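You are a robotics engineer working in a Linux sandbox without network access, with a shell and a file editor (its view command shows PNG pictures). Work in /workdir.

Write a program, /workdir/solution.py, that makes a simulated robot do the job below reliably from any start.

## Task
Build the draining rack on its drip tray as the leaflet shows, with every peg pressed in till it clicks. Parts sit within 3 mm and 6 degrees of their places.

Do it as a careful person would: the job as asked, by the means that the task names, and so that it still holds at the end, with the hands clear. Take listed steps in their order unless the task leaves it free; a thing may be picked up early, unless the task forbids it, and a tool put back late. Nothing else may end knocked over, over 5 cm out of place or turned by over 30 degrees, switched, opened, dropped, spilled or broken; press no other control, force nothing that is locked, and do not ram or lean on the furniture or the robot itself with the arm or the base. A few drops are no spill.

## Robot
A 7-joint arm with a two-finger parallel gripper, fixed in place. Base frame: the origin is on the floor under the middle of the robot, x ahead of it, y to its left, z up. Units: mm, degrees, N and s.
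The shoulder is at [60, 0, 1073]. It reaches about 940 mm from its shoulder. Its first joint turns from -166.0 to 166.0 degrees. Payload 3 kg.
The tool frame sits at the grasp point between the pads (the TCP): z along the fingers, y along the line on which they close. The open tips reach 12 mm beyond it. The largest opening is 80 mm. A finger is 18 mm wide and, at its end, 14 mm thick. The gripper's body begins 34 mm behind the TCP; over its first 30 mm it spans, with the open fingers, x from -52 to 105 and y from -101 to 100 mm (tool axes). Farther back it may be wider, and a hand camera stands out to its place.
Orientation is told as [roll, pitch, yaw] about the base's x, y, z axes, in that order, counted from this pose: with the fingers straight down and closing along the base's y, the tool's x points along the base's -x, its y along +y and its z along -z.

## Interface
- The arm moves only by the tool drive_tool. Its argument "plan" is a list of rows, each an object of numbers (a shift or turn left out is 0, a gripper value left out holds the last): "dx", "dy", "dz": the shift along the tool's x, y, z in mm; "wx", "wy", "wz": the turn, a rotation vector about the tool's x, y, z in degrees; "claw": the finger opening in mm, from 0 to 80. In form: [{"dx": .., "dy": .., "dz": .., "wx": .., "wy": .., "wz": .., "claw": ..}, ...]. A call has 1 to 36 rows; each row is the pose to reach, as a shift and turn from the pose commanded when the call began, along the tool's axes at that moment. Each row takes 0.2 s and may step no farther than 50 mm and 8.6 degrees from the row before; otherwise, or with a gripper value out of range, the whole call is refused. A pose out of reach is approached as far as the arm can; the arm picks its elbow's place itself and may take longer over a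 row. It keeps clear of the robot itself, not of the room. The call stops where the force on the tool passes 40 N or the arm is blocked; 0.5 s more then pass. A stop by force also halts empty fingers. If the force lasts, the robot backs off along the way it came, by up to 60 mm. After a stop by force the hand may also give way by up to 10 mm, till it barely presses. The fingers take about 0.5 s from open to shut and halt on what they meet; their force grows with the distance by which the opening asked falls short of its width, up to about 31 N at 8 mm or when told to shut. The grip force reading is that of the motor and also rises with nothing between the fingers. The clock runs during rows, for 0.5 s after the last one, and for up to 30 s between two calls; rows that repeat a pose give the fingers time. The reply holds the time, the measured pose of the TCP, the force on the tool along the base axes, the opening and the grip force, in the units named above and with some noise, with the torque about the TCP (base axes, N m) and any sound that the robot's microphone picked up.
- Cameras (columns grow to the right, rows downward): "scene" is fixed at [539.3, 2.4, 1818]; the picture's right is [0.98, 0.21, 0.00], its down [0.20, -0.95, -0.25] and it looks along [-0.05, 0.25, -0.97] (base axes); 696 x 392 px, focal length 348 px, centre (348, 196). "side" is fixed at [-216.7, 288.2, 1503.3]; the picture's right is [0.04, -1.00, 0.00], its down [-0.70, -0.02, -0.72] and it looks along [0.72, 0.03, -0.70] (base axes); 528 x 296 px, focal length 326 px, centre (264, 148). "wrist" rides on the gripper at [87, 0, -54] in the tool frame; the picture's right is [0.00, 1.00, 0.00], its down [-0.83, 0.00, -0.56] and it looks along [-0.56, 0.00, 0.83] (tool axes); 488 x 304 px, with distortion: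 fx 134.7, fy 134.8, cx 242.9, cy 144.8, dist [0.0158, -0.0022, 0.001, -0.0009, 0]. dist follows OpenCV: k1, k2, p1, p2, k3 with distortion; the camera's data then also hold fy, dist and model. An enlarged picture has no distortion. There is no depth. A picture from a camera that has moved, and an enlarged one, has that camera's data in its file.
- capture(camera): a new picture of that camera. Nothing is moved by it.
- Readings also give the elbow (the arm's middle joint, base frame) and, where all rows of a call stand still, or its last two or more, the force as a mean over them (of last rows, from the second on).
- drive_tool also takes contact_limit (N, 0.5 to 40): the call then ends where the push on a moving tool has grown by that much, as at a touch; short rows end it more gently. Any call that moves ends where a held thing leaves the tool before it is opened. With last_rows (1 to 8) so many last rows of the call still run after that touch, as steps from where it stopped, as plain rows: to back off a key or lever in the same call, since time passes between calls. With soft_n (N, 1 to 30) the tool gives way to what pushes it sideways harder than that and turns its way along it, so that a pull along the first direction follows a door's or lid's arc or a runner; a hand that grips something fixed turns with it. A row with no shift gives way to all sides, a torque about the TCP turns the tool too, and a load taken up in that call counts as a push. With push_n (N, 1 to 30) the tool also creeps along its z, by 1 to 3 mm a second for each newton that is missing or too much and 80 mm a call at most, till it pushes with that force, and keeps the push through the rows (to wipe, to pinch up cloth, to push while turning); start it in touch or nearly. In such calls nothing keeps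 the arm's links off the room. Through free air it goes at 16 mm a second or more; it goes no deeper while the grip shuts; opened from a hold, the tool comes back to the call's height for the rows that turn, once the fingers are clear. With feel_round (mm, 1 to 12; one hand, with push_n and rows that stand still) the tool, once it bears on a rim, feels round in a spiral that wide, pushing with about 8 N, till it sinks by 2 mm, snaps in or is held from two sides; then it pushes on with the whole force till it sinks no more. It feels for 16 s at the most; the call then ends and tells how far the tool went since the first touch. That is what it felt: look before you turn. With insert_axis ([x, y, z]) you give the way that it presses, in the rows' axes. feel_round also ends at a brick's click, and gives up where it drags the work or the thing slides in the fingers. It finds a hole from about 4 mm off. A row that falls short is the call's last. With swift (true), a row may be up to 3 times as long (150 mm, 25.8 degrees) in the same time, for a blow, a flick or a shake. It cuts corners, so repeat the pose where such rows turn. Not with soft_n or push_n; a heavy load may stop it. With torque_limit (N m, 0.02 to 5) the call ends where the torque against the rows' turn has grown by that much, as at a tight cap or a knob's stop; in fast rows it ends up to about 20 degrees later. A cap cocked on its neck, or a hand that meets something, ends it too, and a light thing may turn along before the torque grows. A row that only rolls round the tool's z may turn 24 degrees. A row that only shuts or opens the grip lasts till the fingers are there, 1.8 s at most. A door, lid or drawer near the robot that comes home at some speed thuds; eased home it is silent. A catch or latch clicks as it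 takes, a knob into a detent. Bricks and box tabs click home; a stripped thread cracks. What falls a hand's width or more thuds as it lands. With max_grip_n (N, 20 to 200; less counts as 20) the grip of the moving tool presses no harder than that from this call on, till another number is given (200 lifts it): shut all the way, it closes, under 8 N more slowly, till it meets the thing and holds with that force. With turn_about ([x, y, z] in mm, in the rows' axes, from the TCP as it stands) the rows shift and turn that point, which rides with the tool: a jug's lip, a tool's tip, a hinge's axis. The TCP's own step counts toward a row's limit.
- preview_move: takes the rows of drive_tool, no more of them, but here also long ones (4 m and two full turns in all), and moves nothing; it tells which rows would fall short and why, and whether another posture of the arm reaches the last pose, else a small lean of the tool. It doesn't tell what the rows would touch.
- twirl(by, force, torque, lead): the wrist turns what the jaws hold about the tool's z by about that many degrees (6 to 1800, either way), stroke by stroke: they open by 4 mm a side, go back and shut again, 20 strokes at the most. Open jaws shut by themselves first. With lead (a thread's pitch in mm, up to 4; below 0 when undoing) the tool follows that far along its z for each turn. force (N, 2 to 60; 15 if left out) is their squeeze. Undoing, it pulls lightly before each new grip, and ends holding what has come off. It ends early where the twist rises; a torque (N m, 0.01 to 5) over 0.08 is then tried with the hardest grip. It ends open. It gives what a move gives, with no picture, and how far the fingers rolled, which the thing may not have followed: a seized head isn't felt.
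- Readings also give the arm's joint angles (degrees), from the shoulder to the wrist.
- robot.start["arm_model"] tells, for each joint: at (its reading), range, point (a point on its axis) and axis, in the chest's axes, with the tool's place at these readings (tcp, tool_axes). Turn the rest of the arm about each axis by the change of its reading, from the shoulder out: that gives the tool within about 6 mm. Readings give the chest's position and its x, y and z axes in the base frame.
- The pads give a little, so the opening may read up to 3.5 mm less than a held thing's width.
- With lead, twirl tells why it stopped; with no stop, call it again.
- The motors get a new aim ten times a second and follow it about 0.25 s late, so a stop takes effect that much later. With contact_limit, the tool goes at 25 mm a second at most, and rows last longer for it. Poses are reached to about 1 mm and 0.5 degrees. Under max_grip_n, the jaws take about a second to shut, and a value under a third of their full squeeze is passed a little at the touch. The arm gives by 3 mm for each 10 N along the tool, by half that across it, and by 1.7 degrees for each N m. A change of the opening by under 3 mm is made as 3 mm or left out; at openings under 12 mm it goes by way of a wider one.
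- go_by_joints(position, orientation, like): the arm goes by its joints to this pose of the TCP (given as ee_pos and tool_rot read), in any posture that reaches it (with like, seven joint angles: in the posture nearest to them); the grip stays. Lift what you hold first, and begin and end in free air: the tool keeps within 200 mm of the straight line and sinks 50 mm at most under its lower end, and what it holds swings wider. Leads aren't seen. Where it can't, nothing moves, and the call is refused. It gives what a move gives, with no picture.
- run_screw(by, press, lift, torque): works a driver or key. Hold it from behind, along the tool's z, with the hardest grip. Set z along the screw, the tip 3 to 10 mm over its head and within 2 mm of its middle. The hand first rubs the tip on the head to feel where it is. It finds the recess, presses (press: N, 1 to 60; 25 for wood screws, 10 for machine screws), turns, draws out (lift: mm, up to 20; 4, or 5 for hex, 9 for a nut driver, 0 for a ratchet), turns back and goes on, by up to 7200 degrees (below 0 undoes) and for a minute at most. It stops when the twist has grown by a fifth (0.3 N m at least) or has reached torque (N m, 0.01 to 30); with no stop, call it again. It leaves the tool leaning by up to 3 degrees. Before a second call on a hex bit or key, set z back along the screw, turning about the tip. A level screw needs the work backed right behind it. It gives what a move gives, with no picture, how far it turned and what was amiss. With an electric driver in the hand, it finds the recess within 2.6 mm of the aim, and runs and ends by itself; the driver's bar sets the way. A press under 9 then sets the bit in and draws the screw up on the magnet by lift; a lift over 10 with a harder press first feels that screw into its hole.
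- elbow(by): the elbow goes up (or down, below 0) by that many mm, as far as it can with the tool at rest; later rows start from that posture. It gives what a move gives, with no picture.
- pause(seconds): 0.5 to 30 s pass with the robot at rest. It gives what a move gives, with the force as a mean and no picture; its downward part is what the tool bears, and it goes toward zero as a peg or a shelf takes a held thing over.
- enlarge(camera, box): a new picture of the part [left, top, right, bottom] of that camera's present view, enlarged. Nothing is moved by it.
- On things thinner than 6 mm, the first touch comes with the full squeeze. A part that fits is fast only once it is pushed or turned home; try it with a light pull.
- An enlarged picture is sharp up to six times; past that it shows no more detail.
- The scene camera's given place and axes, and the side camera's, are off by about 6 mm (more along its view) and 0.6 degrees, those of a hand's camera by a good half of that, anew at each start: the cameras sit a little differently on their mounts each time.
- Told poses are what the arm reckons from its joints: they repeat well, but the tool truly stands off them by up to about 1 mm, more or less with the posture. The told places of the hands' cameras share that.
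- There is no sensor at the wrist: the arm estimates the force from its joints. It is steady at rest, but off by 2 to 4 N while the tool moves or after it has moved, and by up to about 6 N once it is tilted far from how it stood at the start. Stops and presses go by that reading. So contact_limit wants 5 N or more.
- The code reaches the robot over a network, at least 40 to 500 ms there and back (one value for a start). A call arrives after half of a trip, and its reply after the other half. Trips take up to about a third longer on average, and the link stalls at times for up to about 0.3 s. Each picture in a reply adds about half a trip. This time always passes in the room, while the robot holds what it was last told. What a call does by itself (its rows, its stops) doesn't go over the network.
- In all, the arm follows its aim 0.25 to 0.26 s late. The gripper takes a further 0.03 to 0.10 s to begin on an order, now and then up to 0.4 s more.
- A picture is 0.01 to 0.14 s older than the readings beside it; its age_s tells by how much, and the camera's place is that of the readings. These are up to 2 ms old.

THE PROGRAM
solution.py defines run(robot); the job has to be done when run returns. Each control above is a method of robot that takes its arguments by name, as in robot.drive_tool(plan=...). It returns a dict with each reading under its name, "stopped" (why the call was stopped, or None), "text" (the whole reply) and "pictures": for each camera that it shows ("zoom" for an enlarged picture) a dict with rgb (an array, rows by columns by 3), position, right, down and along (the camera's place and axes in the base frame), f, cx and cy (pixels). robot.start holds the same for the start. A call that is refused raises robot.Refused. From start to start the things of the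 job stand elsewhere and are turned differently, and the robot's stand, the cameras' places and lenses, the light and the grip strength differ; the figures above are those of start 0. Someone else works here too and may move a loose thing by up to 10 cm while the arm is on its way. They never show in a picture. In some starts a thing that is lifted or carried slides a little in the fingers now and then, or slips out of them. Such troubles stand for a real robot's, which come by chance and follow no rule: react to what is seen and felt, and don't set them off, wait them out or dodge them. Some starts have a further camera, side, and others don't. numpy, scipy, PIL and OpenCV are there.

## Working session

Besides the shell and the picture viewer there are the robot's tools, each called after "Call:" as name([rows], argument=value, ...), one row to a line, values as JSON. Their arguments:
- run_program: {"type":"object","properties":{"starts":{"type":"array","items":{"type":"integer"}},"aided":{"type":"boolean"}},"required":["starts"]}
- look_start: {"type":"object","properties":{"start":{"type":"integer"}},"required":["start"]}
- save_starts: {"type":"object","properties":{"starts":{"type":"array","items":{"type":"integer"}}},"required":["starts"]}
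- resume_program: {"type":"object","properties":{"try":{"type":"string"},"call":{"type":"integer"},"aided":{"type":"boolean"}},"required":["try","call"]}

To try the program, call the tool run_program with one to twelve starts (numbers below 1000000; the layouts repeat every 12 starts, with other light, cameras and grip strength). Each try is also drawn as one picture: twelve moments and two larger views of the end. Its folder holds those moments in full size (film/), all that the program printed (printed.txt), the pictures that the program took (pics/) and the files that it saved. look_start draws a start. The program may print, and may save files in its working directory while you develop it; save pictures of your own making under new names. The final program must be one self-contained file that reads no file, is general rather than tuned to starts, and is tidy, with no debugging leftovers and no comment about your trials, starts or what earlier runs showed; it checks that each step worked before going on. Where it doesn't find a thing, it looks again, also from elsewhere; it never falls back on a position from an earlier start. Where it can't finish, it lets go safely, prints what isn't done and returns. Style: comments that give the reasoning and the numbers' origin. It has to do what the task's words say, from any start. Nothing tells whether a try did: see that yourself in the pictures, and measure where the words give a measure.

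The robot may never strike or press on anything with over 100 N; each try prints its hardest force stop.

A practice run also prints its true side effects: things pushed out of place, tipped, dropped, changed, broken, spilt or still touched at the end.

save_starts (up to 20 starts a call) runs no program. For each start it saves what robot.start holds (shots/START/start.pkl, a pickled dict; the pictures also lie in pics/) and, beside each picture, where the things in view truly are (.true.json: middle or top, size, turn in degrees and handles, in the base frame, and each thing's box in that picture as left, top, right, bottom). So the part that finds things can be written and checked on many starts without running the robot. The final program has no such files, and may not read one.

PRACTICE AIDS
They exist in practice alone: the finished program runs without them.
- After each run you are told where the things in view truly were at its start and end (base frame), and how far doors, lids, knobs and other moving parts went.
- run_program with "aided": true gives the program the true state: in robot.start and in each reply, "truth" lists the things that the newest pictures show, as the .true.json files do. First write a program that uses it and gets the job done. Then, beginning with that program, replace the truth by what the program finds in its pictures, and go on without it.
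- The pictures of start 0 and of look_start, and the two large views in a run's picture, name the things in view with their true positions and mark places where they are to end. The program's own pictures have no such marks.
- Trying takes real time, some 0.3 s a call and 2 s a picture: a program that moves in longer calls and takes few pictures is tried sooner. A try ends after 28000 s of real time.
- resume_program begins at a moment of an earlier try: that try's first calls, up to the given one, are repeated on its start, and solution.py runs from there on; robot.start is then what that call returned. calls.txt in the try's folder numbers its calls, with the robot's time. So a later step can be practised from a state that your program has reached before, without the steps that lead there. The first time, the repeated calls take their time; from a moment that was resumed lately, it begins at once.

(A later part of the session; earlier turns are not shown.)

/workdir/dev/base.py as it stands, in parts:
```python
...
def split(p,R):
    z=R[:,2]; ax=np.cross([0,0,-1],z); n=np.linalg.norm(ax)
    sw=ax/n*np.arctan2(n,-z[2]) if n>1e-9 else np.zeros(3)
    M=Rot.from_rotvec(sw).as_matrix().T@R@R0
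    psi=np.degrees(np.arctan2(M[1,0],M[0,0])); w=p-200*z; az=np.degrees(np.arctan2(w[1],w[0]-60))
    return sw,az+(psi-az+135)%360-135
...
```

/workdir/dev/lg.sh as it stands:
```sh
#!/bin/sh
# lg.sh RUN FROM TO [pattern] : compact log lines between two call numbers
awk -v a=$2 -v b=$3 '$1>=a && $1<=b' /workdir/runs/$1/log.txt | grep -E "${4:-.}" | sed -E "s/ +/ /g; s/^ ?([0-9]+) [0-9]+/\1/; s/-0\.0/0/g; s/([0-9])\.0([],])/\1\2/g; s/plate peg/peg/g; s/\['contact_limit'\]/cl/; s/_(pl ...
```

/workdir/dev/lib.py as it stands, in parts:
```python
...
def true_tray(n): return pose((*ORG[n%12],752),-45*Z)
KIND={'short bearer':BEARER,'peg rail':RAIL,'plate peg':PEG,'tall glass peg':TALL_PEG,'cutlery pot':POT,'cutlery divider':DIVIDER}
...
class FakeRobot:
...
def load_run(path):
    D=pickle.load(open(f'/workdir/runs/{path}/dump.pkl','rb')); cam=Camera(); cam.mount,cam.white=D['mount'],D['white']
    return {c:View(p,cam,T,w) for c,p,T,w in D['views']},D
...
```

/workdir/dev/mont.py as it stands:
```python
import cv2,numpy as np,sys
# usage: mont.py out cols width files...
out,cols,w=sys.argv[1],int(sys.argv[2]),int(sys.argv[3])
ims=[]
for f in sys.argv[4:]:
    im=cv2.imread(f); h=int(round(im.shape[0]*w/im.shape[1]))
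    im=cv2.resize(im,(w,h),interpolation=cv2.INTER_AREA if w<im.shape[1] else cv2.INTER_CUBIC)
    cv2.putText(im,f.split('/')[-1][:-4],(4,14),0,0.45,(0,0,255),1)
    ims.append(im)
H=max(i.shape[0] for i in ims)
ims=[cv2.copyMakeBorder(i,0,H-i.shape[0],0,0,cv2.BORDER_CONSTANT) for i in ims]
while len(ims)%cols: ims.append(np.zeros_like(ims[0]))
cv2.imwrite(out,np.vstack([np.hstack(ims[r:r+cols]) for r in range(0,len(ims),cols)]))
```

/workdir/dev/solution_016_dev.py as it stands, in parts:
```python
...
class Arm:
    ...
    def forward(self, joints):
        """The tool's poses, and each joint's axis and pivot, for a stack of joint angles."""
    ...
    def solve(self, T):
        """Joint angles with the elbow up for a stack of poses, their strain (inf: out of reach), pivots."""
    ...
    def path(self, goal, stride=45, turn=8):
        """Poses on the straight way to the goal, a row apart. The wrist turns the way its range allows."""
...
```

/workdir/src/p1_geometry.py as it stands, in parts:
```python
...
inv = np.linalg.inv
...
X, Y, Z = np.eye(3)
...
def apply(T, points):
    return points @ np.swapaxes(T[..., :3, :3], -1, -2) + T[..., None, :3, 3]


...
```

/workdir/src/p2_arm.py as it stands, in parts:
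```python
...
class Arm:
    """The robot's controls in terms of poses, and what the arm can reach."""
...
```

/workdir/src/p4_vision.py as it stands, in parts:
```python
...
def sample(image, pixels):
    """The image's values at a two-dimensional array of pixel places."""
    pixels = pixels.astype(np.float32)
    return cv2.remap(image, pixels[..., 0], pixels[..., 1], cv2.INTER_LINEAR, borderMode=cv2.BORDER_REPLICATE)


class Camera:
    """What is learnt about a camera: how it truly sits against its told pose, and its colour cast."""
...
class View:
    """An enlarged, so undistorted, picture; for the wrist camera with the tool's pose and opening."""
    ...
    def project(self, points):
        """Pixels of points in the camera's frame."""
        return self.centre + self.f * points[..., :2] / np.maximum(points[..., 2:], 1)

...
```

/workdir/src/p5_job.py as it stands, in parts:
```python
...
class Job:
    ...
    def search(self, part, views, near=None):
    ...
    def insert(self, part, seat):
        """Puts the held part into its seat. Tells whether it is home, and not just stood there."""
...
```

View /tmp/m.jpg

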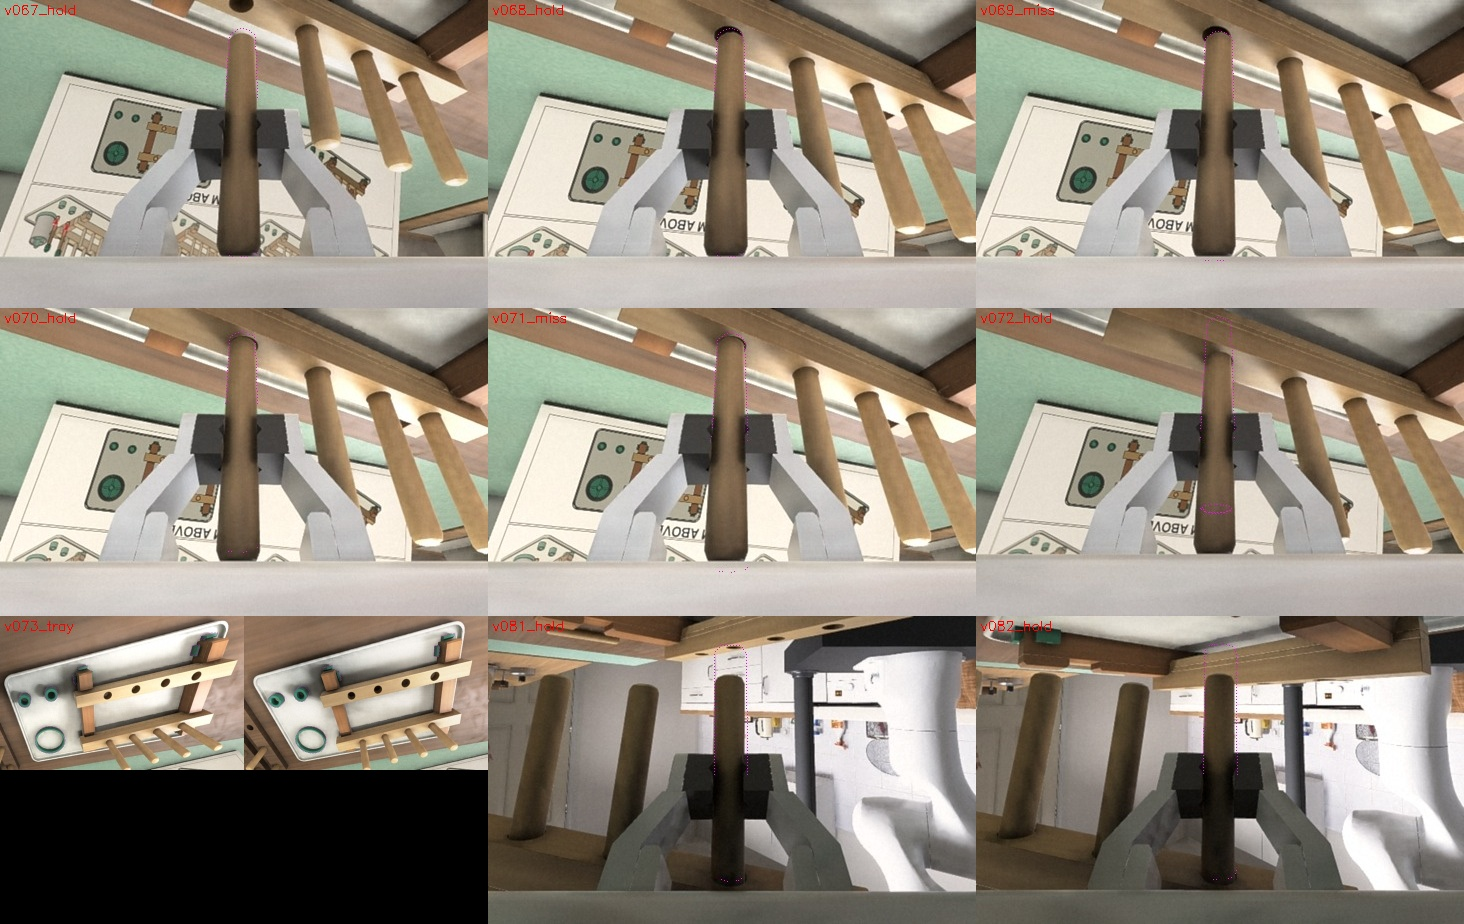

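View /tmp/m2.jpg

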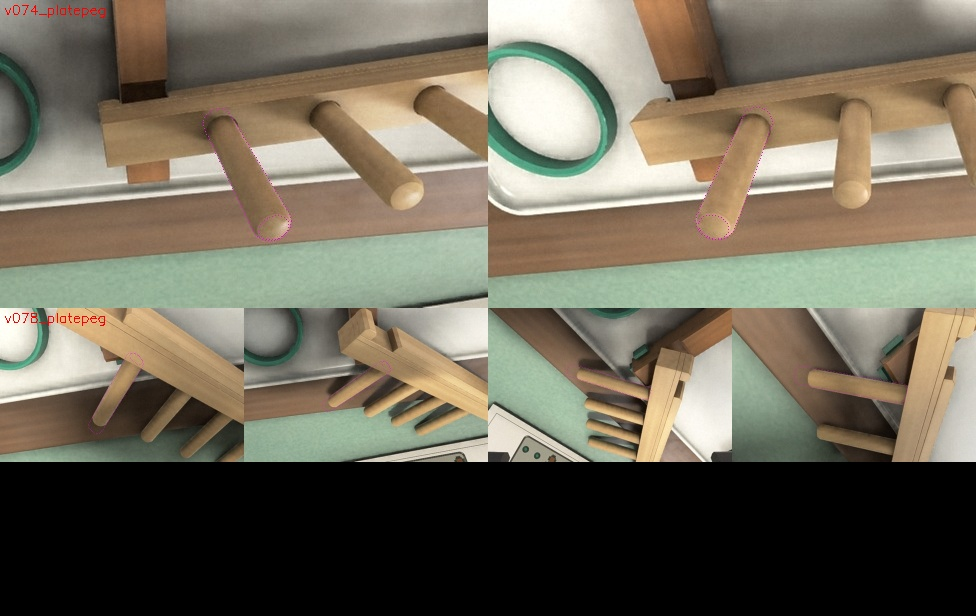

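```bash
cd /workdir && echo 3611; dev/lg.sh 024_start3611 640 700 "BRING|DROP|TROUBLE|OBST|SHOVE|PLAN|END\?|MISS|see|cands" 170 | uniq -c | tail -14; echo 4810; dev/lg.sh 024_start4810 380 700 "BRING|DROP|TROUBLE|OBST|SHOVE|PLAN|END\?|MISS|see|cands" 170 | uniq -c | cut -c7- | tail -64
```

```text
3611
      1 646 BRING tall peg seat 15
      1 651 see tall peg True [329.3 95.5 57.8] up[0,0,1] s0.92 d0.90 n363 c0.74 ERR[ 1. -0.1 -0.3] tilt 0/0 v062
      1 652 PLAN tall peg lean 0>0 grip [ 0. 0. 46.] open 41 FINAL [198. -55. 65.] up[0,0,1]
      1 664 DROP tall peg 0.0
      1 664 TROUBLE ('it slipped out of the fingers',) [235.9 -12.8 153.7] up[0,0,-1] [62.1,36.9,-55,111.5,38.5,52.3,-15.5] ['0.92']
      1 673 see tall peg False [223. -9.7 73. ] up[0.04,04,1] s0.54 d0.58 n769 c0.23 ERR[ 84.4 -19.6 7.9] tilt 3/1 v063
      2 677 cands tall peg [('0.52',[305,-11,6]),('0.51',[305,-11,6]),('0.40',[305,14,4])]
      1 681 see tall peg True [304.4 -7.5 0.6] up[-0.97,-0.26,0.02] s0.79 d0.76 n385 c0.68 ERR[1.4 0.1 0.4] tilt 89/89 v064
      2 682 PLAN none
      1 682 TROUBLE ('there is no way to take a tall peg',) [359. -14.3 164. ] up[0,0,-1] [41.2,44.6,-47.9,92.6,37,59.8,-24.5] ['0.79']
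4810
2 383 cands peg [('0.38',[-237,221,-7]),('0.34',[12,214,19]),('0.33',[12,214,18]),('0.27',[-52,213,23])]
1 394 see peg True [-235.3 209.7 9.2] up[-0.95,-0.1,0.3] s0.71 d0.59 n530 c0.42 ERR[ 29.1 256.6 -17.5] tilt 72/57 v041
1 397 END? 0.31 v042
1 399 END? 0.40 v043
1 400 PLAN none
1 400 BRING peg seat 4
1 405 see peg True [ 330.3 -125.2 32.9] up[0,0,1] s0.81 d0.76 n263 c0.63 ERR[-0.3 -0.3 -0.7] tilt 0/0 v044
1 406 PLAN peg lean 0>0 grip [-0. -0. 12.] open 36 FINAL [-62.5 43.3 63. ] up[0,0,1]
1 416 DROP peg 11.0
1 435 BRING peg seat 5
1 440 see peg True [280.6 -70.6 33. ] up[0,0,1] s0.82 d0.77 n263 c0.61 ERR[-0.8 -0.6 -0.7] tilt 0/0 v046
1 441 PLAN peg lean 0>0 grip [-0. -0. 12.] open 36 FINAL [-20.5 43.2 63. ] up[0,0,1]
1 465 BRING peg seat 6
1 470 see peg True [330.4 -70.4 33. ] up[0,0,1] s0.84 d0.81 n263 c0.64 ERR[-0.5 -0.7 -0.7] tilt 0/0 v048
1 471 PLAN peg lean 0>0 grip [-0. -0. 12.] open 36 FINAL [21.5 43.2 63. ] up[0,0,1]
1 483 DROP peg 0.0
1 483 TROUBLE ('it slipped out of the fingers',) [245.9 -39.3 106.8] up[0,0,-1] [35.4,27.9,-26,117.6,19,38.5,-21.9] ['0.89']
1 488 see peg False [255.2 -41.4 33. ] up[0,0,1] s0.42 d0.46 n262 c0.20 ERR[-9.1 29.1 17.3] tilt 0/90 v049
2 492 cands peg [('0.44',[281,-58,21]),('0.38',[288,-57,14]),('0.33',[278,-70,48]),('0.32',[279,-67,42])]
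1 496 see peg True [282.1 -56.4 15.4] up[-0.97,-0.22,0] s0.95 d0.92 n311 c0.84 ERR[-0.6 -0.6 -0.3] tilt 90/90 v050
1 499 END? -0.44 v051
1 503 END? 0.37 v052
1 504 PLAN none
1 504 BRING peg seat 6
1 509 see peg True [279.9 -15. 33.1] up[0,0,1] s0.84 d0.81 n263 c0.59 ERR[-1. 0.2 -0.6] tilt 0/0 v053
1 510 PLAN peg lean 0>0 grip [-0. -0. 12.] open 36 FINAL [21.5 43.2 63. ] up[0,0,1]
1 534 BRING peg seat 7
1 539 see peg True [330.5 -15.2 33. ] up[0,0,1] s0.81 d0.77 n263 c0.62 ERR[-0.3 -0.7 -0.7] tilt 0/0 v055
1 540 PLAN peg lean 0>0 grip [-0. -0. 12.] open 36 FINAL [63.5 43.2 63. ] up[0,0,1]
1 565 BRING peg seat 8
1 570 see peg True [280.3 39.8 33. ] up[0,0,1] s0.87 d0.85 n262 c0.60 ERR[-0.8 -0.3 -0.7] tilt 0/0 v057
1 571 PLAN peg lean 10>10 grip [-0. 0. 12.] open 36 FINAL [-62.5 -40.9 63. ] up[0,0,1]
1 595 BRING peg seat 9
1 600 see peg True [330.3 39.5 32.9] up[0,0,1] s0.84 d0.81 n262 c0.62 ERR[-0.7 0. -0.7] tilt 0/0 v059
1 601 PLAN peg lean 10>10 grip [ 0. -0. 12.] open 36 FINAL [-20.5 -40.9 63. ] up[0,0,1]
1 626 BRING peg seat 10
1 638 see peg True [-226.9 208.1 6.9] up[-0.93,0.19,-0.31] s0.68 d0.63 n530 c0.42 ERR[ -0.1 232.5 -56.8] tilt 108/0 v061
2 639 PLAN none
1 639 TROUBLE ('there is no way to take a peg',) [-244.9 156. 164.7] up[0,0,-1] [50.2,35.3,8.5,91.4,-6,53.9,-55] ['0.53']
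```

```bash
cd /workdir && dev/lg.sh 024_start4810 220 383 "BRING|DROP|TROUBLE|OBST|SHOVE|PLAN|END\?|MISS|see|cands" 170 | uniq -c | cut -c7- | tail -40; cd runs/024_start4810; python3 ../../dev/mont.py /tmp/m.jpg 1 1200 v041* v050*; ls | head -70 | tr '\n' ' '
```

```text
2 221 cands peg [('0.27',[27,145,-8]),('0.27',[63,144,-7]),('0.24',[-10,208,23]),('0.24',[-52,214,17])]
2 233 cands peg [('0.33',[216,141,-4]),('0.31',[16,217,16]),('0.30',[15,214,18]),('0.28',[-4,298,-9])]
1 237 see peg False [218.4 143. -1. ] up[-1,0,0] s0.36 d0.31 n291 c0.08 ERR[ 28.4 116.4 -34.7] tilt 90/0 v025
1 241 see peg False [ 14.6 208.7 18.1] up[0,0,-1] s0.43 d0.49 n226 c0.22 ERR[205. 79. -8.6] tilt 180/57 v026
2 253 cands peg [('0.37',[-237,221,-8]),('0.35',[13,214,18]),('0.34',[13,214,18]),('0.33',[-29,205,-12])]
1 264 see peg False [-237.8 210.7 6. ] up[-0.97,-0.26,0] s0.54 d0.50 n517 c0.36 ERR[ 28. 259.1 -20.7] tilt 90/57 v027
1 268 see peg False [ 13.7 208.1 18. ] up[0,0,-1] s0.44 d0.51 n227 c0.22 ERR[203.9 79.2 -8.6] tilt 180/57 v028
1 273 see peg False [-33.4 195.6 -16. ] up[-1,0,0] s0.52 d0.44 n251 c0.31 ERR[161.8 103.7 -42.6] tilt 90/57 v029
1 273 TROUBLE ('it was not found',) [-36.7 259.2 234.9] up[0,0,-1] [42.8,53.9,-4.5,48.2,3.8,78.2,-0.3] ['0.50']
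1 281 see peg False [-68.1 36.6 69.1] up[-0.11,09,0.99] s0.37 d0.43 n263 c0.25 ERR[24.8 16. 42.5] tilt 8/57 v031
1 285 cands peg [('0.27',[53,142,-4]),('0.27',[-47,143,-5]),('0.26',[-79,144,-6]),('0.24',[-52,209,22])]
1 285 cands peg [('0.27',[53,142,-4]),('0.27',[-47,143,-5]),('0.24',[-52,209,22]),('0.24',[-9,210,22])]
2 297 cands peg [('0.31',[15,216,17]),('0.31',[15,216,16]),('0.30',[-35,144,-7]),('0.27',[-3,302,-11])]
1 301 see peg False [ 13.9 208.5 18. ] up[0,0,1] s0.45 d0.51 n228 c0.23 ERR[204.3 79.4 -8.7] tilt 0/57 v032
1 305 see peg False [-39.2 137.9 -1. ] up[-1,0,0] s0.33 d0.26 n302 c0.08 ERR[116.8 67.1 -27.7] tilt 90/57 v033
2 317 cands peg [('0.38',[-238,221,-6]),('0.34',[13,214,17]),('0.34',[13,215,18]),('0.26',[-9,209,24])]
1 328 see peg False [-228.9 208.7 6. ] up[-1,0,0] s0.53 d0.54 n533 c0.39 ERR[ 32.9 251.4 -20.7] tilt 90/57 v034
1 332 see peg False [ 14.1 208.2 18.1] up[0,0,-1] s0.45 d0.52 n229 c0.23 ERR[204.3 79. -8.6] tilt 180/57 v035
1 332 TROUBLE ('it was not found',) [ 67.2 206.7 164.1] up[0,0.01,-1] [42.3,46.7,-14.6,72.8,12.4,62.3,-10.3] ['0.45']
1 340 see peg False [-64.2 33.1 70.1] up[03,-0.1,0.99] s0.42 d0.44 n273 c0.21 ERR[25. 10.8 43.4] tilt 6/57 v037
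1 344 cands peg [('0.30',[12,208,24]),('0.28',[-82,-43,77]),('0.27',[49,143,-5]),('0.27',[15,144,-7])]
1 344 cands peg [('0.30',[12,208,24]),('0.27',[49,143,-5]),('0.27',[15,144,-7]),('0.25',[-9,210,21])]
2 356 cands peg [('0.36',[-230,225,-7]),('0.36',[-102,194,-18]),('0.31',[15,216,16]),('0.31',[15,217,16])]
1 361 see peg False [-223.2 217.3 -16. ] up[-1,0,0] s0.44 d0.45 n250 c0.23 ERR[ 43. 253.4 -42.7] tilt 90/57 v038
1 367 see peg False [-98.8 196. -19.7] up[-0.98,0.18,0] s0.50 d0.39 n248 c0.33 ERR[115.8 150.3 -46.4] tilt 90/57 v039
1 371 see peg False [ 14.2 208.4 18. ] up[0,0,-1] s0.47 d0.53 n228 c0.21 ERR[204.4 79. -8.6] tilt 180/57 v040
2 383 cands peg [('0.38',[-237,221,-7]),('0.34',[12,214,19]),('0.33',[12,214,18]),('0.27',[-52,213,23])]
calls.txt dump.pkl film film.png log.txt pics printed.txt solution.py v001_pot.jpg v002_divider.jpg v003_rail.jpg v004_rail.jpg v005_bearer.jpg v006_bearer.jpg v007_bearer.jpg v008_hold.jpg v009_bearer.jpg v010_bearer.jpg v011_tray.jpg v012_bearer.jpg v013_bearer.jpg v014_hold.jpg v015_bearer.jpg v016_rail.jpg v017_hold.jpg v018_rail.jpg v019_rail.jpg v020_hold.jpg v021_rail.jpg v022_platepeg.jpg v023_tray.jpg v024_platepeg.jpg v025_platepeg.jpg v026_platepeg.jpg v027_platepeg.jpg v028_platepeg.jpg v029_platepeg.jpg v030_tray.jpg v031_platepeg.jpg v032_platepeg.jpg v033_platepeg.jpg v034_platepeg.jpg v035_platepeg.jpg v036_tray.jpg v037_platepeg.jpg v038_platepeg.jpg v039_platepeg.jpg v040_platepeg.jpg v041_platepeg.jpg v042_end.jpg v043_end.jpg v044_platepeg.jpg v045_hold.jpg v046_platepeg.jpg v047_hold.jpg v048_platepeg.jpg v049_platepeg.jpg v050_platepeg.jpg v051_end.jpg v052_end.jpg v053_platepeg.jpg v054_hold.jpg v055_platepeg.jpg v056_hold.jpg v057_platepeg.jpg v058_hold.jpg v059_platepeg.jpg v060_hold.jpg v061_platepeg.jpg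 
```

View /tmp/m.jpg

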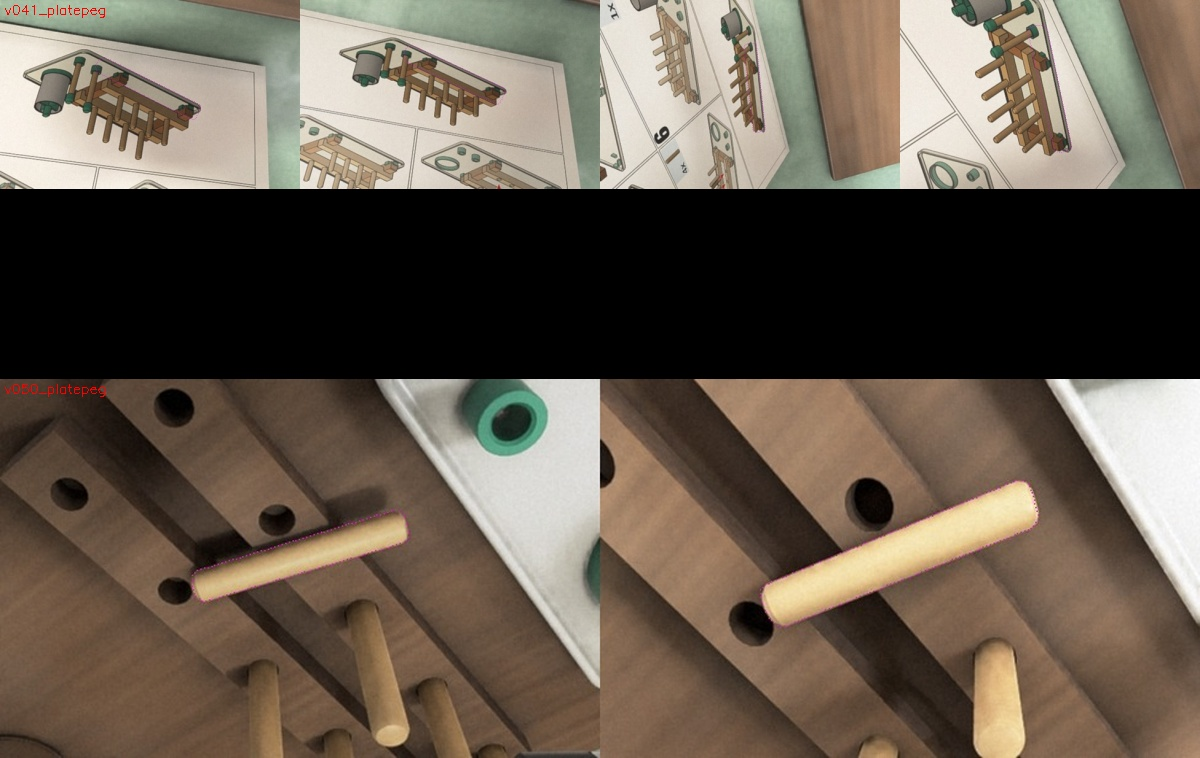

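```bash
cd /workdir && echo 3600; grep -n -B14 -A8 "did not click" runs/024_start3600/log.txt | sed -E "s/ +/ /g" | cut -c1-170 | cut -d' ' -f2-; grep -B3 -A2 "40 N" runs/024_start3600/log.txt | sed -E "s/ +/ /g" | cut -c1-200; echo 4801; grep -B6 -A3 "did not get" runs/024_start4801/log.txt | sed -E "s/ +/ /g" | cut -c1-200;  grep -B14 -A6 "not found" runs/024_start4801/log.txt | sed -E "s/ +/ /g" | cut -c1-170
```

```text
3600
411 BRING plate peg seat 7
416 see plate peg True [330.5 -70.4 33. ] up[-0.0, 0.0, 1.0] s0.85 d0.82 n267 c0.63 ERR[-0.3 0.3 -0.4] tilt 0/0 v032_platepeg
416 PLAN plate peg lean 0>0 grip [-0. -0. 12.] open 36 FINAL [63.1 42.8 63. ] up[0.0, 0.0, 1.0]
431 hold d [ 0.2 -0.1 0.6] [-0.1 0.1 0. ] s0.79 d0.71 fits1 n 82 w 11.4 ERR[ 0.5 0.8 -0.1] tilt 0/0 EXP[0.6 0.8 0.6] tilt 0/0 v033_hold
437 [] z 831.7 F [-0.5, -1.1, 6.9] w 11.4 []
438 [] z 830.8 F [-1.0, -2.4, 9.8] w 11.4 []
439 [] z 830.0 F [-1.8, -2.5, 12.4] w 11.4 []
440 [] z 825.7 F [-0.9, -1.4, 9.2] w 11.4 ['heard: snap']
440 [] z 825.8 F [0.0, -0.8, 6.1] w 11.4 []
444 BRING plate peg seat 8
448 see plate peg True [280.5 -15.5 33. ] up[-0.0, 0.0, 1.0] s0.85 d0.83 n267 c0.58 ERR[ 0.3 0.4 -0.4] tilt 0/0 v034_platepeg
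448 PLAN plate peg lean 10>10 grip [-0. -0. 12.] open 36 FINAL [-62.3 -40.9 63. ] up[0.0, 0.0, 1.0]
462 hold d [ 4.6 0.1 26.3] [ 0. 0. -0.] s0.62 d0.60 fits1 n 109 w 11.4 ERR[ 0.4 -0.1 -27.8] tilt 0/0 EXP[ 0.6 -0.2 -1.1] tilt 0/0 v035_hold
471 hold d [ 1. -0. 5.9] [-0. -0. 0.] s0.66 d0.67 fits1 n 157 w 11.4 ERR[ -0.1 0. -33.6] tilt 0/0 EXP[ -0.2 0. -27.6] tilt 0/0 v036_hold
474 TROUBLE ('it did not click',) [-62. -47. 124.7] up[-0.18, -0.0, -0.98] [16.2, 14.0, 23.2, 138.6, -13.5, 18.9, 5.7] ['0.54']
478 TRAY [-0. -0. 0.] ['0.95'] v037_tray
481 see plate peg True [-62.2 -40.7 63.7] up[-0.01, -0.0, 1.0] s0.81 d0.77 n255 c0.38 ERR[ 0.5 1.4 -11.7] tilt 0/0 v038_platepeg
481 PLAN plate peg lean 0>0 grip [-0. -0. 12.] open 36 FINAL [-62.3 -40.9 63. ] up[0.0, 0.0, 1.0]
493 [] z 825.7 F [-2.6, -1.3, 9.8] w 11.4 []
494 [] z 824.4 F [-2.9, -1.6, 13.3] w 11.4 []
495 [] z 820.6 F [-2.2, -1.4, 10.0] w 11.4 ['heard: snap']
499 BRING plate peg seat 9
504 TRAY [-0. -0. 0.] ['0.96'] v039_tray
517 610 END? 0.10 v048_end
520 614 END? 0.39 v049_end
521 614 PLAN plate peg lean 0>0 grip [-6.7 0. 15. ] open 36 VIA [-225. -5. -1.] up[-1.0, 0.0, 0.0]
526 621 ['contact_limit'] z 764.5 F [0.9, 0.0, -0.2] w 36.1 ['stopped in row 3: the force on the tool passed its limit at 40 N (the readings are from after the stop); the c']
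532 632 hold d [ 0. -0.8 0.4] [-0. 0. -0.] s1.00 d1.00 fits1 n 178 w 11.0 ERR[ 1.5 1.4 -0.6] tilt 90/90 EXP[ 0.7 1.5 -0.2] tilt 90/90 v050_hold
534 633 ['contact_limit'] z 757.8 F [-0.5, 0.3, 1.6] w 11.0 ['TOUCH']
4801
612 867 [] z 830.6 F [-0.8, -2.2, 10.8] w 11.4 []
613 868 [] z 826.5 F [-0.6, -1.4, 6.7] w 11.4 ['heard: snap']
616 874 BRING plate peg seat 11
621 880 see plate peg True [ 313.4 -135.6 14.9] up[-1.0, -0.07, -0.0] s0.99 d0.99 n298 c0.83 ERR[-0.8 0.1 -0.5] tilt 90/90 v064_platepeg
622 880 PLAN plate peg lean 30>60 grip [ 9.3 -2.5 -15. ] open 20 VIA [ 465. -155. 33.] up[0.0, 0.0, 1.0]
633 906 [] z 829.9 F [-2.1, 1.3, 0.7] w 10.6 ['the wrist leant on something, up to 38 N', 'stopped in row 3: the arm was blocked; the commanded pose is now the measured one']
633 907 TROUBLE ('the arm did not get there',) [ 473.2 -157.6 78.3] up[0.87, 0.0, -0.5] [-33.1, 63.3, 34.2, 73.5, 15.6, 88.1, 49.1] ['0.97']
637 916 hold d [0.1 0.3 0.3] [0.6 0.4 1.1] s0.80 d0.80 fits1 n 231 w 10.6 ERR[-4. -3.4 -0.5] tilt 2/24 EXP[-4.4 -3.4 -0.4] tilt 0/24 v065_hold
639 918 ['contact_limit'] z 768.9 F [-1.1, -1.0, 0.4] w 10.6 ['TOUCH']
647 934 see plate peg False [ 464.3 -154.2 33. ] up[0.0, -0.0, 1.0] s0.50 d0.51 n249 c0.26 ERR[-25.4 -23.9 33.6] tilt 0/90 v066_platepeg
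935 1334 PLAN none
935 1334 PLAN tall peg lean 55>20 grip [-0. -0. 46.] open 41 FINAL [150. -55. 65.] up[0.0, 0.0, 1.0]
935 1334 PLAN tall peg lean 15>60 grip [ 0. 0. 20.] open 36 FINAL [150. -55. 65.] up[0.0, 0.0, 1.0]
935 1334 PLAN tall peg lean 15>60 grip [ 0. 0. 20.] open 36 FINAL [150. -55. 65.] up[0.0, 0.0, 1.0]
935 1334 PLAN tall peg lean 15>60 grip [ 0. 0. 20.] open 36 FINAL [150. -55. 65.] up[0.0, 0.0, 1.0]
935 1334 PLAN tall peg lean 15>60 grip [ 0. 0. 20.] open 36 FINAL [150. -55. 65.] up[0.0, 0.0, 1.0]
935 1334 PLAN none
935 1334 PLAN tall peg lean 15>60 grip [ 0. 0. 20.] open 36 FINAL [150. -55. 65.] up[0.0, 0.0, 1.0]
935 1334 OBSTACLES [('divider', '[172.8 44.3 58. ] up'), ('pot', '[172.7 45.4 45. ] up')]
935 1334 BRING divider aside
939 1344 see divider False [175.3 46.8 54. ] up[-0.0, 0.0, 1.0] s0.81 d0.77 n56 c0.26 ERR[ 2.5 0.8 -4.4] tilt 0/0 v099_divider
943 1348 cands divider [('0.17', [155, -70, 78])]
955 1362 cands divider [('0.15', [185, -55, 75])]
967 1377 cands divider [('0.22', [223, -70, 66]), ('0.18', [156, -69, 69])]
967 1377 TROUBLE ('it was not found',) [539.3 -58. 317.4] up[-0.0, 0.0, -1.0] [-14.3, 49.8, 39.1, 51.6, -28.7, 86.3, -29.9] ['0.79']
971 1384 TRAY [-0. 0. 0.] ['0.89'] v100_tray
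975 1388 see divider True [170. 42.4 59.1] up[-0.07, -0.04, 1.0] s0.84 d0.84 n198 c0.48 ERR[-4.4 1.2 0.7] tilt 4/0 v101_divider
976 1388 PLAN divider lean 4>0 grip [-0. 0. 47.] open 38 VIA [-225. -110. 47.] up[0.0, 0.0, 1.0]
988 1409 hold d [-3.6 0. -0.3] [-0. -5.6 2.2] s0.95 d0.93 fits76 n 145 w 13.3 ERR[-1.2 0.5 0.9] tilt 6/4 EXP[-2. -3. 0.5] tilt 0/4 v102_hold
991 1413 ['contact_limit'] z 847.6 F [0.3, 0.5, 1.1] w 13.3 ['TOUCH']
993 1418 BRING pot aside
```

```bash
cd /workdir && python3 - <<'E'
import glob,re
for f in sorted(glob.glob('runs/*/log.txt')):
    L=open(f).read().split('\n'); pick=None
    for i,l in enumerate(L):
        if ' see ' in l and 'True' in l: pick=re.search(r'see (.*?) True (\[.*?\])',l).groups()
        if 'TROUBLE' in l and 'slipped' in l and 'DROP' not in L[i-1]:
            nxt=[re.search(r'True (\[.*?\]) up(\[.*?\])',x).groups() for x in L[i:i+40] if ' see ' in x and 'True' in x][:1]
            print(f[5:-8],pick, 'at',re.search(r',\) (\[.*?\])',l).group(1),'->',nxt)
E
```

```text
013_start1205 ('plate peg', '[-225.1    8.6   32.8]') at [-224.7   11.2  186.8] -> [('[-254.7   24.4   -3.2]', '[-0.99, -0.1, 0.01]')]
014_start2404 ('plate peg', '[ 329.8 -125.    32.9]') at [-25.   47.7 122.3] -> [('[-23.6  44.6  68.7]', '[0.08, -0.07, 0.99]')]
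014_start2404 ('plate peg', '[329.6 -15.   33. ]') at [174.2 -25.9 130.5] -> [('[175.4 -22.3   6. ]', '[-0.97, -0.26, -0.0]')]
014_start2406 ('plate peg', '[ 279.8 -125.4   33.1]') at [ 50.  -13.  123.4] -> [('[115.  -14.   25.6]', '[-0.84, -0.02, 0.55]')]
014_start2409 ('plate peg', '[ 328.6 -126.3   33. ]') at [ 328.5 -125.6   88.3] -> [('[ 329.  -126.2   33. ]', '[0.0, -0.0, 1.0]')]
016_start1205 ('bearer', '[  25.5 -146.5    6. ]') at [ 49.6 -93.4  45.8] -> [('[  37.7 -123.9   12.2]', '[0.07, 0.25, 0.97]')]
016_start1205 ('bearer', '[  37.7 -123.9   12.2]') at [  37.5 -127.    51.1] -> [('[  45.7 -147.9    3. ]', '[0.0, 1.0, 0.0]')]
016_start1205 ('bearer', '[  45.7 -147.9    3. ]') at [  45.2 -147.9  122.1] -> [('[  43.1 -133.4    3. ]', '[-0.0, -1.0, 0.0]')]
016_start1205 ('rail', '[-396.   -38.1   -8.9]') at [-396.5  -38.7   31.6] -> [('[-398.4  -38.1   -8.9]', '[0.0, -0.0, 1.0]')]
016_start2404 ('bearer', '[-374.5   70.7    6. ]') at [-209.5   30.3   57.4] -> [('[-240.4   44.3    3. ]', '[-0.0, 1.0, -0.0]')]
016_start2406 ('rail', '[-342.7  -42.2    6.1]') at [-342.3  -42.4   33.9] -> [('[-342.3  -42.6    6.2]', '[-0.0, 0.0, 1.0]')]
016_start2409 ('rail', '[-270.3  -13.2    6. ]') at [-270.3  -13.8   36.5] -> [('[-269.  -13.    6.]', '[0.0, 0.0, 1.0]')]
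018_start3604 ('rail', '[-324.7  -15.4    6. ]') at [-324.8  -15.1   68.7] -> [('[-339.5  -14.7    3. ]', '[-0.0, -1.0, -0.0]')]
018_start3604 ('plate peg', '[329.7 -69.6  33. ]') at [329.8 -69.8 138.1] -> [('[294.4 -55.1  14.8]', '[-1.0, -0.02, -0.0]')]
023_start3604 ('bearer', '[-164.2   -9.8    6. ]') at [-164.1  -10.3   38.5] -> [('[-165.9   -9.7    6. ]', '[0.0, 0.0, 1.0]')]
024_start4801 ('plate peg', '[ 405.4 -138.2   -1.1]') at [161.5 -78.3 129.9] -> [('[177.4 -83.6   6. ]', '[-1.0, -0.0, -0.0]')]
```

```bash
cd /workdir && ls runs/024_start4801/film | head -20; python3 dev/mont.py /tmp/m.jpg 3 488 runs/024_start3600/v035* runs/024_start3600/v036* runs/024_start4801/v065* runs/024_start4801/film/*0*scene* 2>/dev/null || python3 dev/mont.py /tmp/m.jpg 3 488 runs/024_start3600/v035* runs/024_start3600/v036* runs/024_start4801/v065*; ls runs/024_start4801/pics | head -5
```

```text
00_0s.png
01_54s.png
02_113s.png
03_177s.png
04_279s.png
05_431s.png
06_590s.png
07_808s.png
08_997s.png
09_1228s.png
10_1433s.png
11_1714s.png
000_scene.json
000_scene.png
000_side.json
000_side.png
000_wrist.json
```

View /tmp/m.jpg

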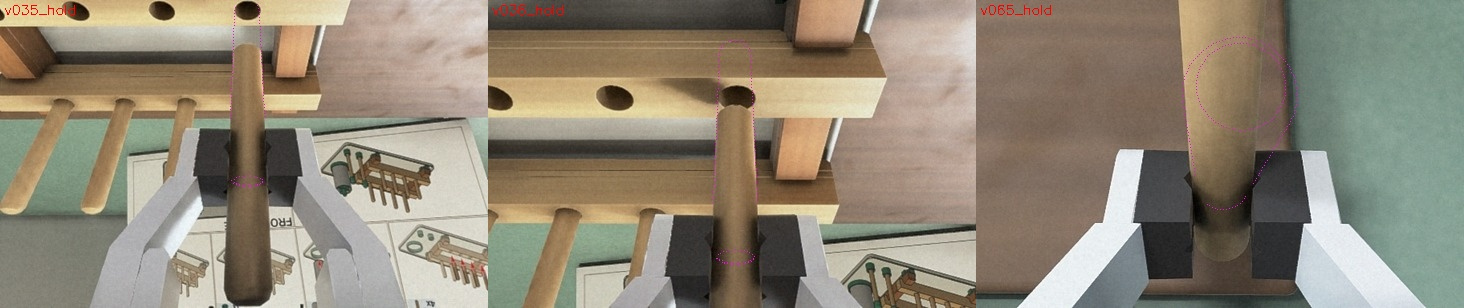

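View /workdir/runs/024_start4801/film.png

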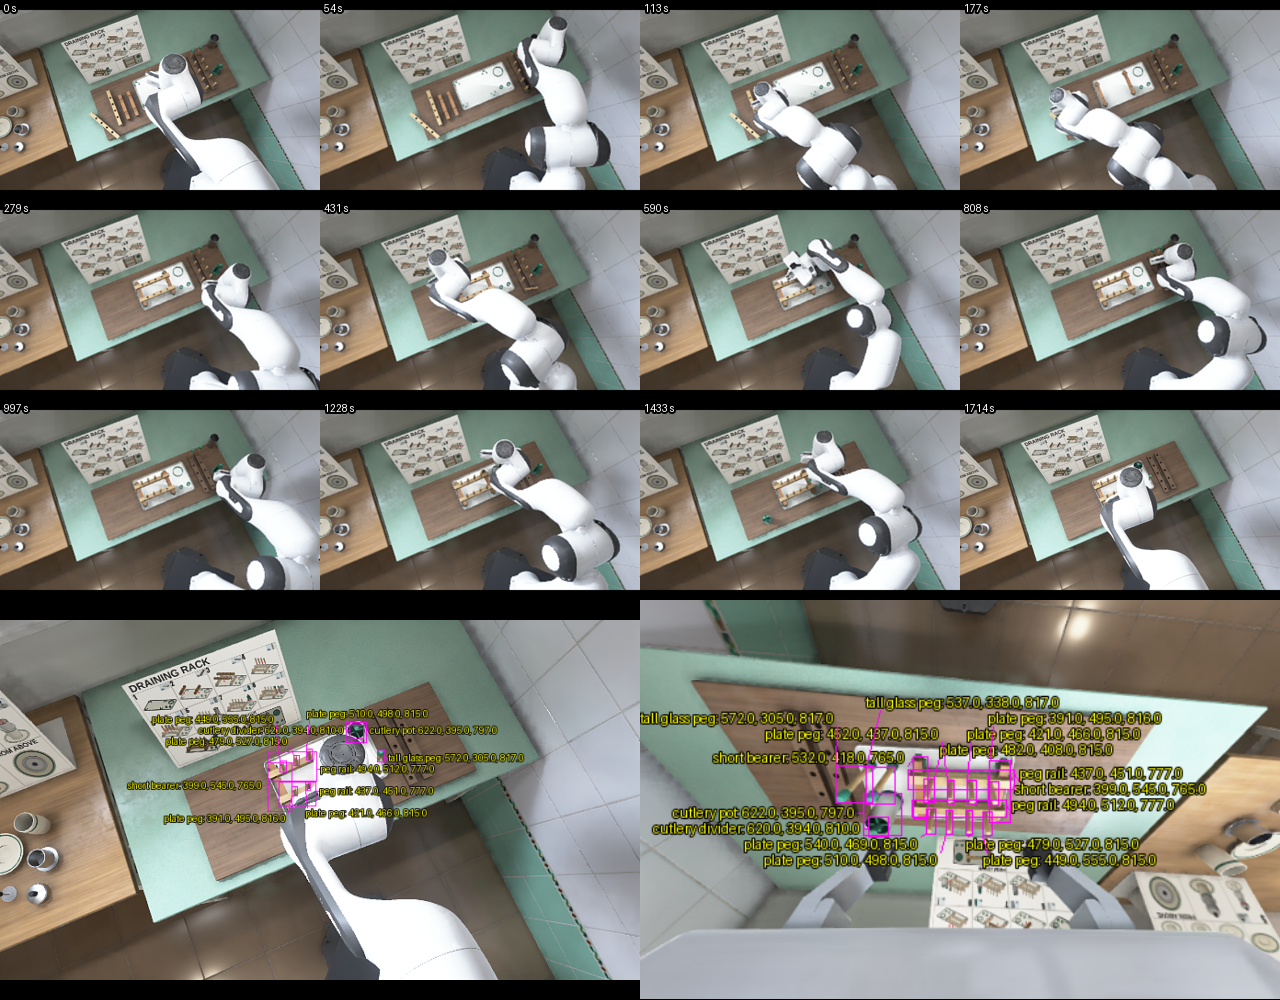

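```bash
cd /workdir/dev && cat > /tmp/s.py <<'E'
import sys; sys.path.insert(0,'/workdir/dev')
from lib import *
V,D=load_run('024_start4801')
import glob
print(glob.glob('/workdir/shots/*')[:30])
E
python3 /tmp/s.py; sed -n 628,640p ../runs/024_start4801/calls.txt; grep -E "^ ?6(2[2-9]|3[0-9]) " ../runs/024_start4801/log.txt | cut -c1-260; grep -l "leant" ../runs/*/log.txt
```

```text
['/workdir/shots/3', '/workdir/shots/8', '/workdir/shots/5', '/workdir/shots/213', '/workdir/shots/9', '/workdir/shots/2', '/workdir/shots/11', '/workdir/shots/6', '/workdir/shots/77777', '/workdir/shots/100', '/workdir/shots/5003', '/workdir/shots/1001', '/workdir/shots/7', '/workdir/shots/0', '/workdir/shots/10', '/workdir/shots/4', '/workdir/shots/1', '/workdir/shots/424242']
628 893.8 s drive_tool
629 895.2 s drive_tool
630 896.7 s drive_tool
631 901.3 s drive_tool
632 905.5 s drive_tool
633 907.0 s drive_tool
634 908.9 s drive_tool
635 912.3 s drive_tool
636 915.7 s drive_tool
637 916.0 s enlarge
638 917.6 s drive_tool
639 919.7 s drive_tool
640 921.1 s drive_tool
622   880 PLAN plate peg lean 30>60 grip [  9.3  -2.5 -15. ] open 20 VIA [ 465. -155.   33.] up[0.0, 0.0, 1.0]
633   906        [] z 829.9 F [-2.1, 1.3, 0.7] w 10.6 ['the wrist leant on something, up to 38 N', 'stopped in row 3: the arm was blocked; the commanded pose is now the measured one']
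633   907 TROUBLE ('the arm did not get there',) [ 473.2 -157.6   78.3] up[0.87, 0.0, -0.5] [-33.1, 63.3, 34.2, 73.5, 15.6, 88.1, 49.1] ['0.97']
637   916   hold d [0.1 0.3 0.3] [0.6 0.4 1.1] s0.80 d0.80 fits1 n 231 w 10.6 ERR[-4.  -3.4 -0.5] tilt 2/24 EXP[-4.4 -3.4 -0.4] tilt 0/24 v065_hold
639   918        ['contact_limit'] z 768.9 F [-1.1, -1.0, 0.4] w 10.6 ['TOUCH']
../runs/024_start4801/log.txt
```

Call:
save_starts(starts=[4801])

```text
shots/4801: start.pkl, pics/000_scene.true.json, pics/000_wrist.true.json, pics/000_side.true.json
```

```bash
cd /workdir/dev && cat > /tmp/s.py <<'E'
import sys; sys.path.insert(0,'/workdir/dev')
from lib import *
V,D=load_run('024_start4801')
a=Arm(FakeRobot(4801)); print(a.limits.T, a.shoulder)
for c in range(626,636):
    q=D['joints'][c-1]
    if q is None: continue
    T,ax,pv=a.forward(np.array([q]))
    print(c,q,'tcp',T[0,:3,3].round(),'z',T[0,:3,2].round(2))
    if c==633: print(pv[0].round(), apply(inv(D['tray']),pv[0]).round(), (inv(D['tray'])@T[0]).round(2), a.solve(T)[0])
for t in json.load(open('/workdir/shots/4801/pics/000_scene.true.json'))['things']:
    if t['name'] not in KIND: print(t)
E
python3 /tmp/s.py; python3 mont.py /tmp/m.jpg 2 700 ../shots/4801/pics/000_scene.png ../shots/4801/pics/000_side.png
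```

```text
[[-164.  -99. -164.    6. -164.  -33. -209.]
 [ 164.   99.  164.  174.  164.  179.  119.]] [  60.    0. 1073.]
626 [-33.6, 60.7, 34.7, 74.6, 16.5, 89.2, 50.0] tcp [685.  33. 855.] z [-0.43  0.75 -0.5 ]
627 [-40.5, 43.6, 37.3, 110.7, 37.1, 40.2, 57.3] tcp [680.  33. 827.] z [ 0.12  0.73 -0.67]
628 [-64.6, 73.9, 69.3, 115.6, 83.9, -4.8, 13.4] tcp [675.  34. 800.] z [ 0.61  0.62 -0.5 ]
630 [-65.0, 81.1, 71.0, 111.1, 92.3, -9.6, -2.0] tcp [675.  33. 780.] z [ 0.62  0.6  -0.51]
631 [-63.2, 78.7, 67.8, 110.6, 93.7, -5.9, -1.7] tcp [674.  34. 768.] z [ 0.61  0.6  -0.51]
632 [-63.3, 78.7, 67.8, 110.7, 93.0, -5.9, -1.1] tcp [674.  33. 768.] z [ 0.62  0.6  -0.51]
633 [-67.8, 75.3, 68.4, 116.6, 89.2, -4.8, 4.0] tcp [656.  16. 783.] z [ 0.62  0.6  -0.51]
[[  60.    0. 1073.]
 [  60.    0. 1073.]
 [ 175. -283. 1153.]
 [ 249. -261. 1124.]
 [ 554.  -73.  964.]
 [ 554.  -73.  964.]
 [ 594.  -45.  834.]] [[  37. -627.  321.]
 [  37. -627.  321.]
 [ 316. -753.  402.]
 [ 354. -687.  372.]
 [ 446. -340.  212.]
 [ 446. -340.  212.]
 [ 456. -292.   82.]] [[  -0.      1.      0.03  459.25]
 [   0.51   -0.02    0.86 -206.22]
 [   0.86    0.02   -0.51   31.68]
 [   0.      0.      0.      1.  ]] [[ -9.32  36.02   2.71 121.35 113.8   46.36  21.97]]
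634 [-72.4, 49.2, 74.8, 128.0, 79.5, 4.5, 35.6] tcp [656.  14. 916.] z [ 0.62  0.6  -0.51]
635 [-40.3, 22.2, 39.4, 126.7, 24.3, 18.5, 35.4] tcp [670.  -1. 917.] z [ 0.34  0.33 -0.88]
```

View /tmp/m.jpg

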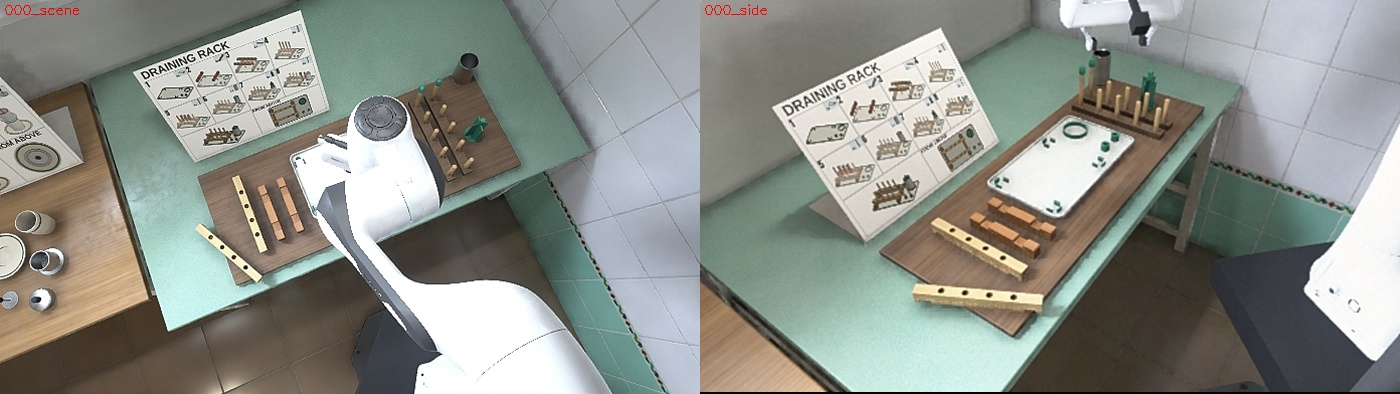

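```bash
cd /workdir/dev && cat > /tmp/s.py <<'E'
import sys; sys.path.insert(0,'/workdir/dev')
from lib import *
ims=[]
for n in (0,1,2,5,8,10):
    st=FakeRobot(n).start; v=View(st['pictures']['scene'],Camera())
    vv,uu=np.mgrid[700:-400:-4,-800:1000:4]
    P=apply(true_tray(n),np.stack([uu,vv,uu*0-22],-1).astype(float))
    im=sample(v.rgb,v.project(apply(inv(v.pose),P))).astype(np.uint8)
    for u in (600,700,800): im[::4,(u+800)//4]=(255,0,0)
    for w in (300,400,500): im[(700-w)//4,::4]=(255,0,0)
    ims.append(im)
cv2.imwrite('/tmp/m.jpg',np.vstack([np.hstack(ims[:3]),np.hstack(ims[3:])])[...,::-1])
V,D=load_run('024_start4801'); a=Arm(FakeRobot(4801))
T,ax,pv=a.forward(np.array([[-33.1, 63.3, 34.2, 73.5, 15.6, 88.1, 49.1]])); print(apply(inv(D['tray']),pv[0]).round(), apply(inv(D['tray'])@T[0],-207*Z[None]), a.solve(T)[0], apply(inv(D['tray']),a.solve(T)[2][0]).round()[3:])
E
python3 /tmp/s.py
```

```text
[[  37. -627.  321.]
 [  37. -627.  321.]
 [ 315. -577.  463.]
 [ 337. -526.  402.]
 [ 594. -282.  232.]
 [ 594. -282.  232.]
 [ 552. -200.  129.]] [[ 640.32 -226.36  182.58]] [[-11.03  57.54   1.02  71.55  41.03  96.46  36.82]] [[ 299. -459.  421.]
 [ 591. -267.  243.]
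 [ 591. -267.  243.]
 [ 552. -200.  129.]]
```

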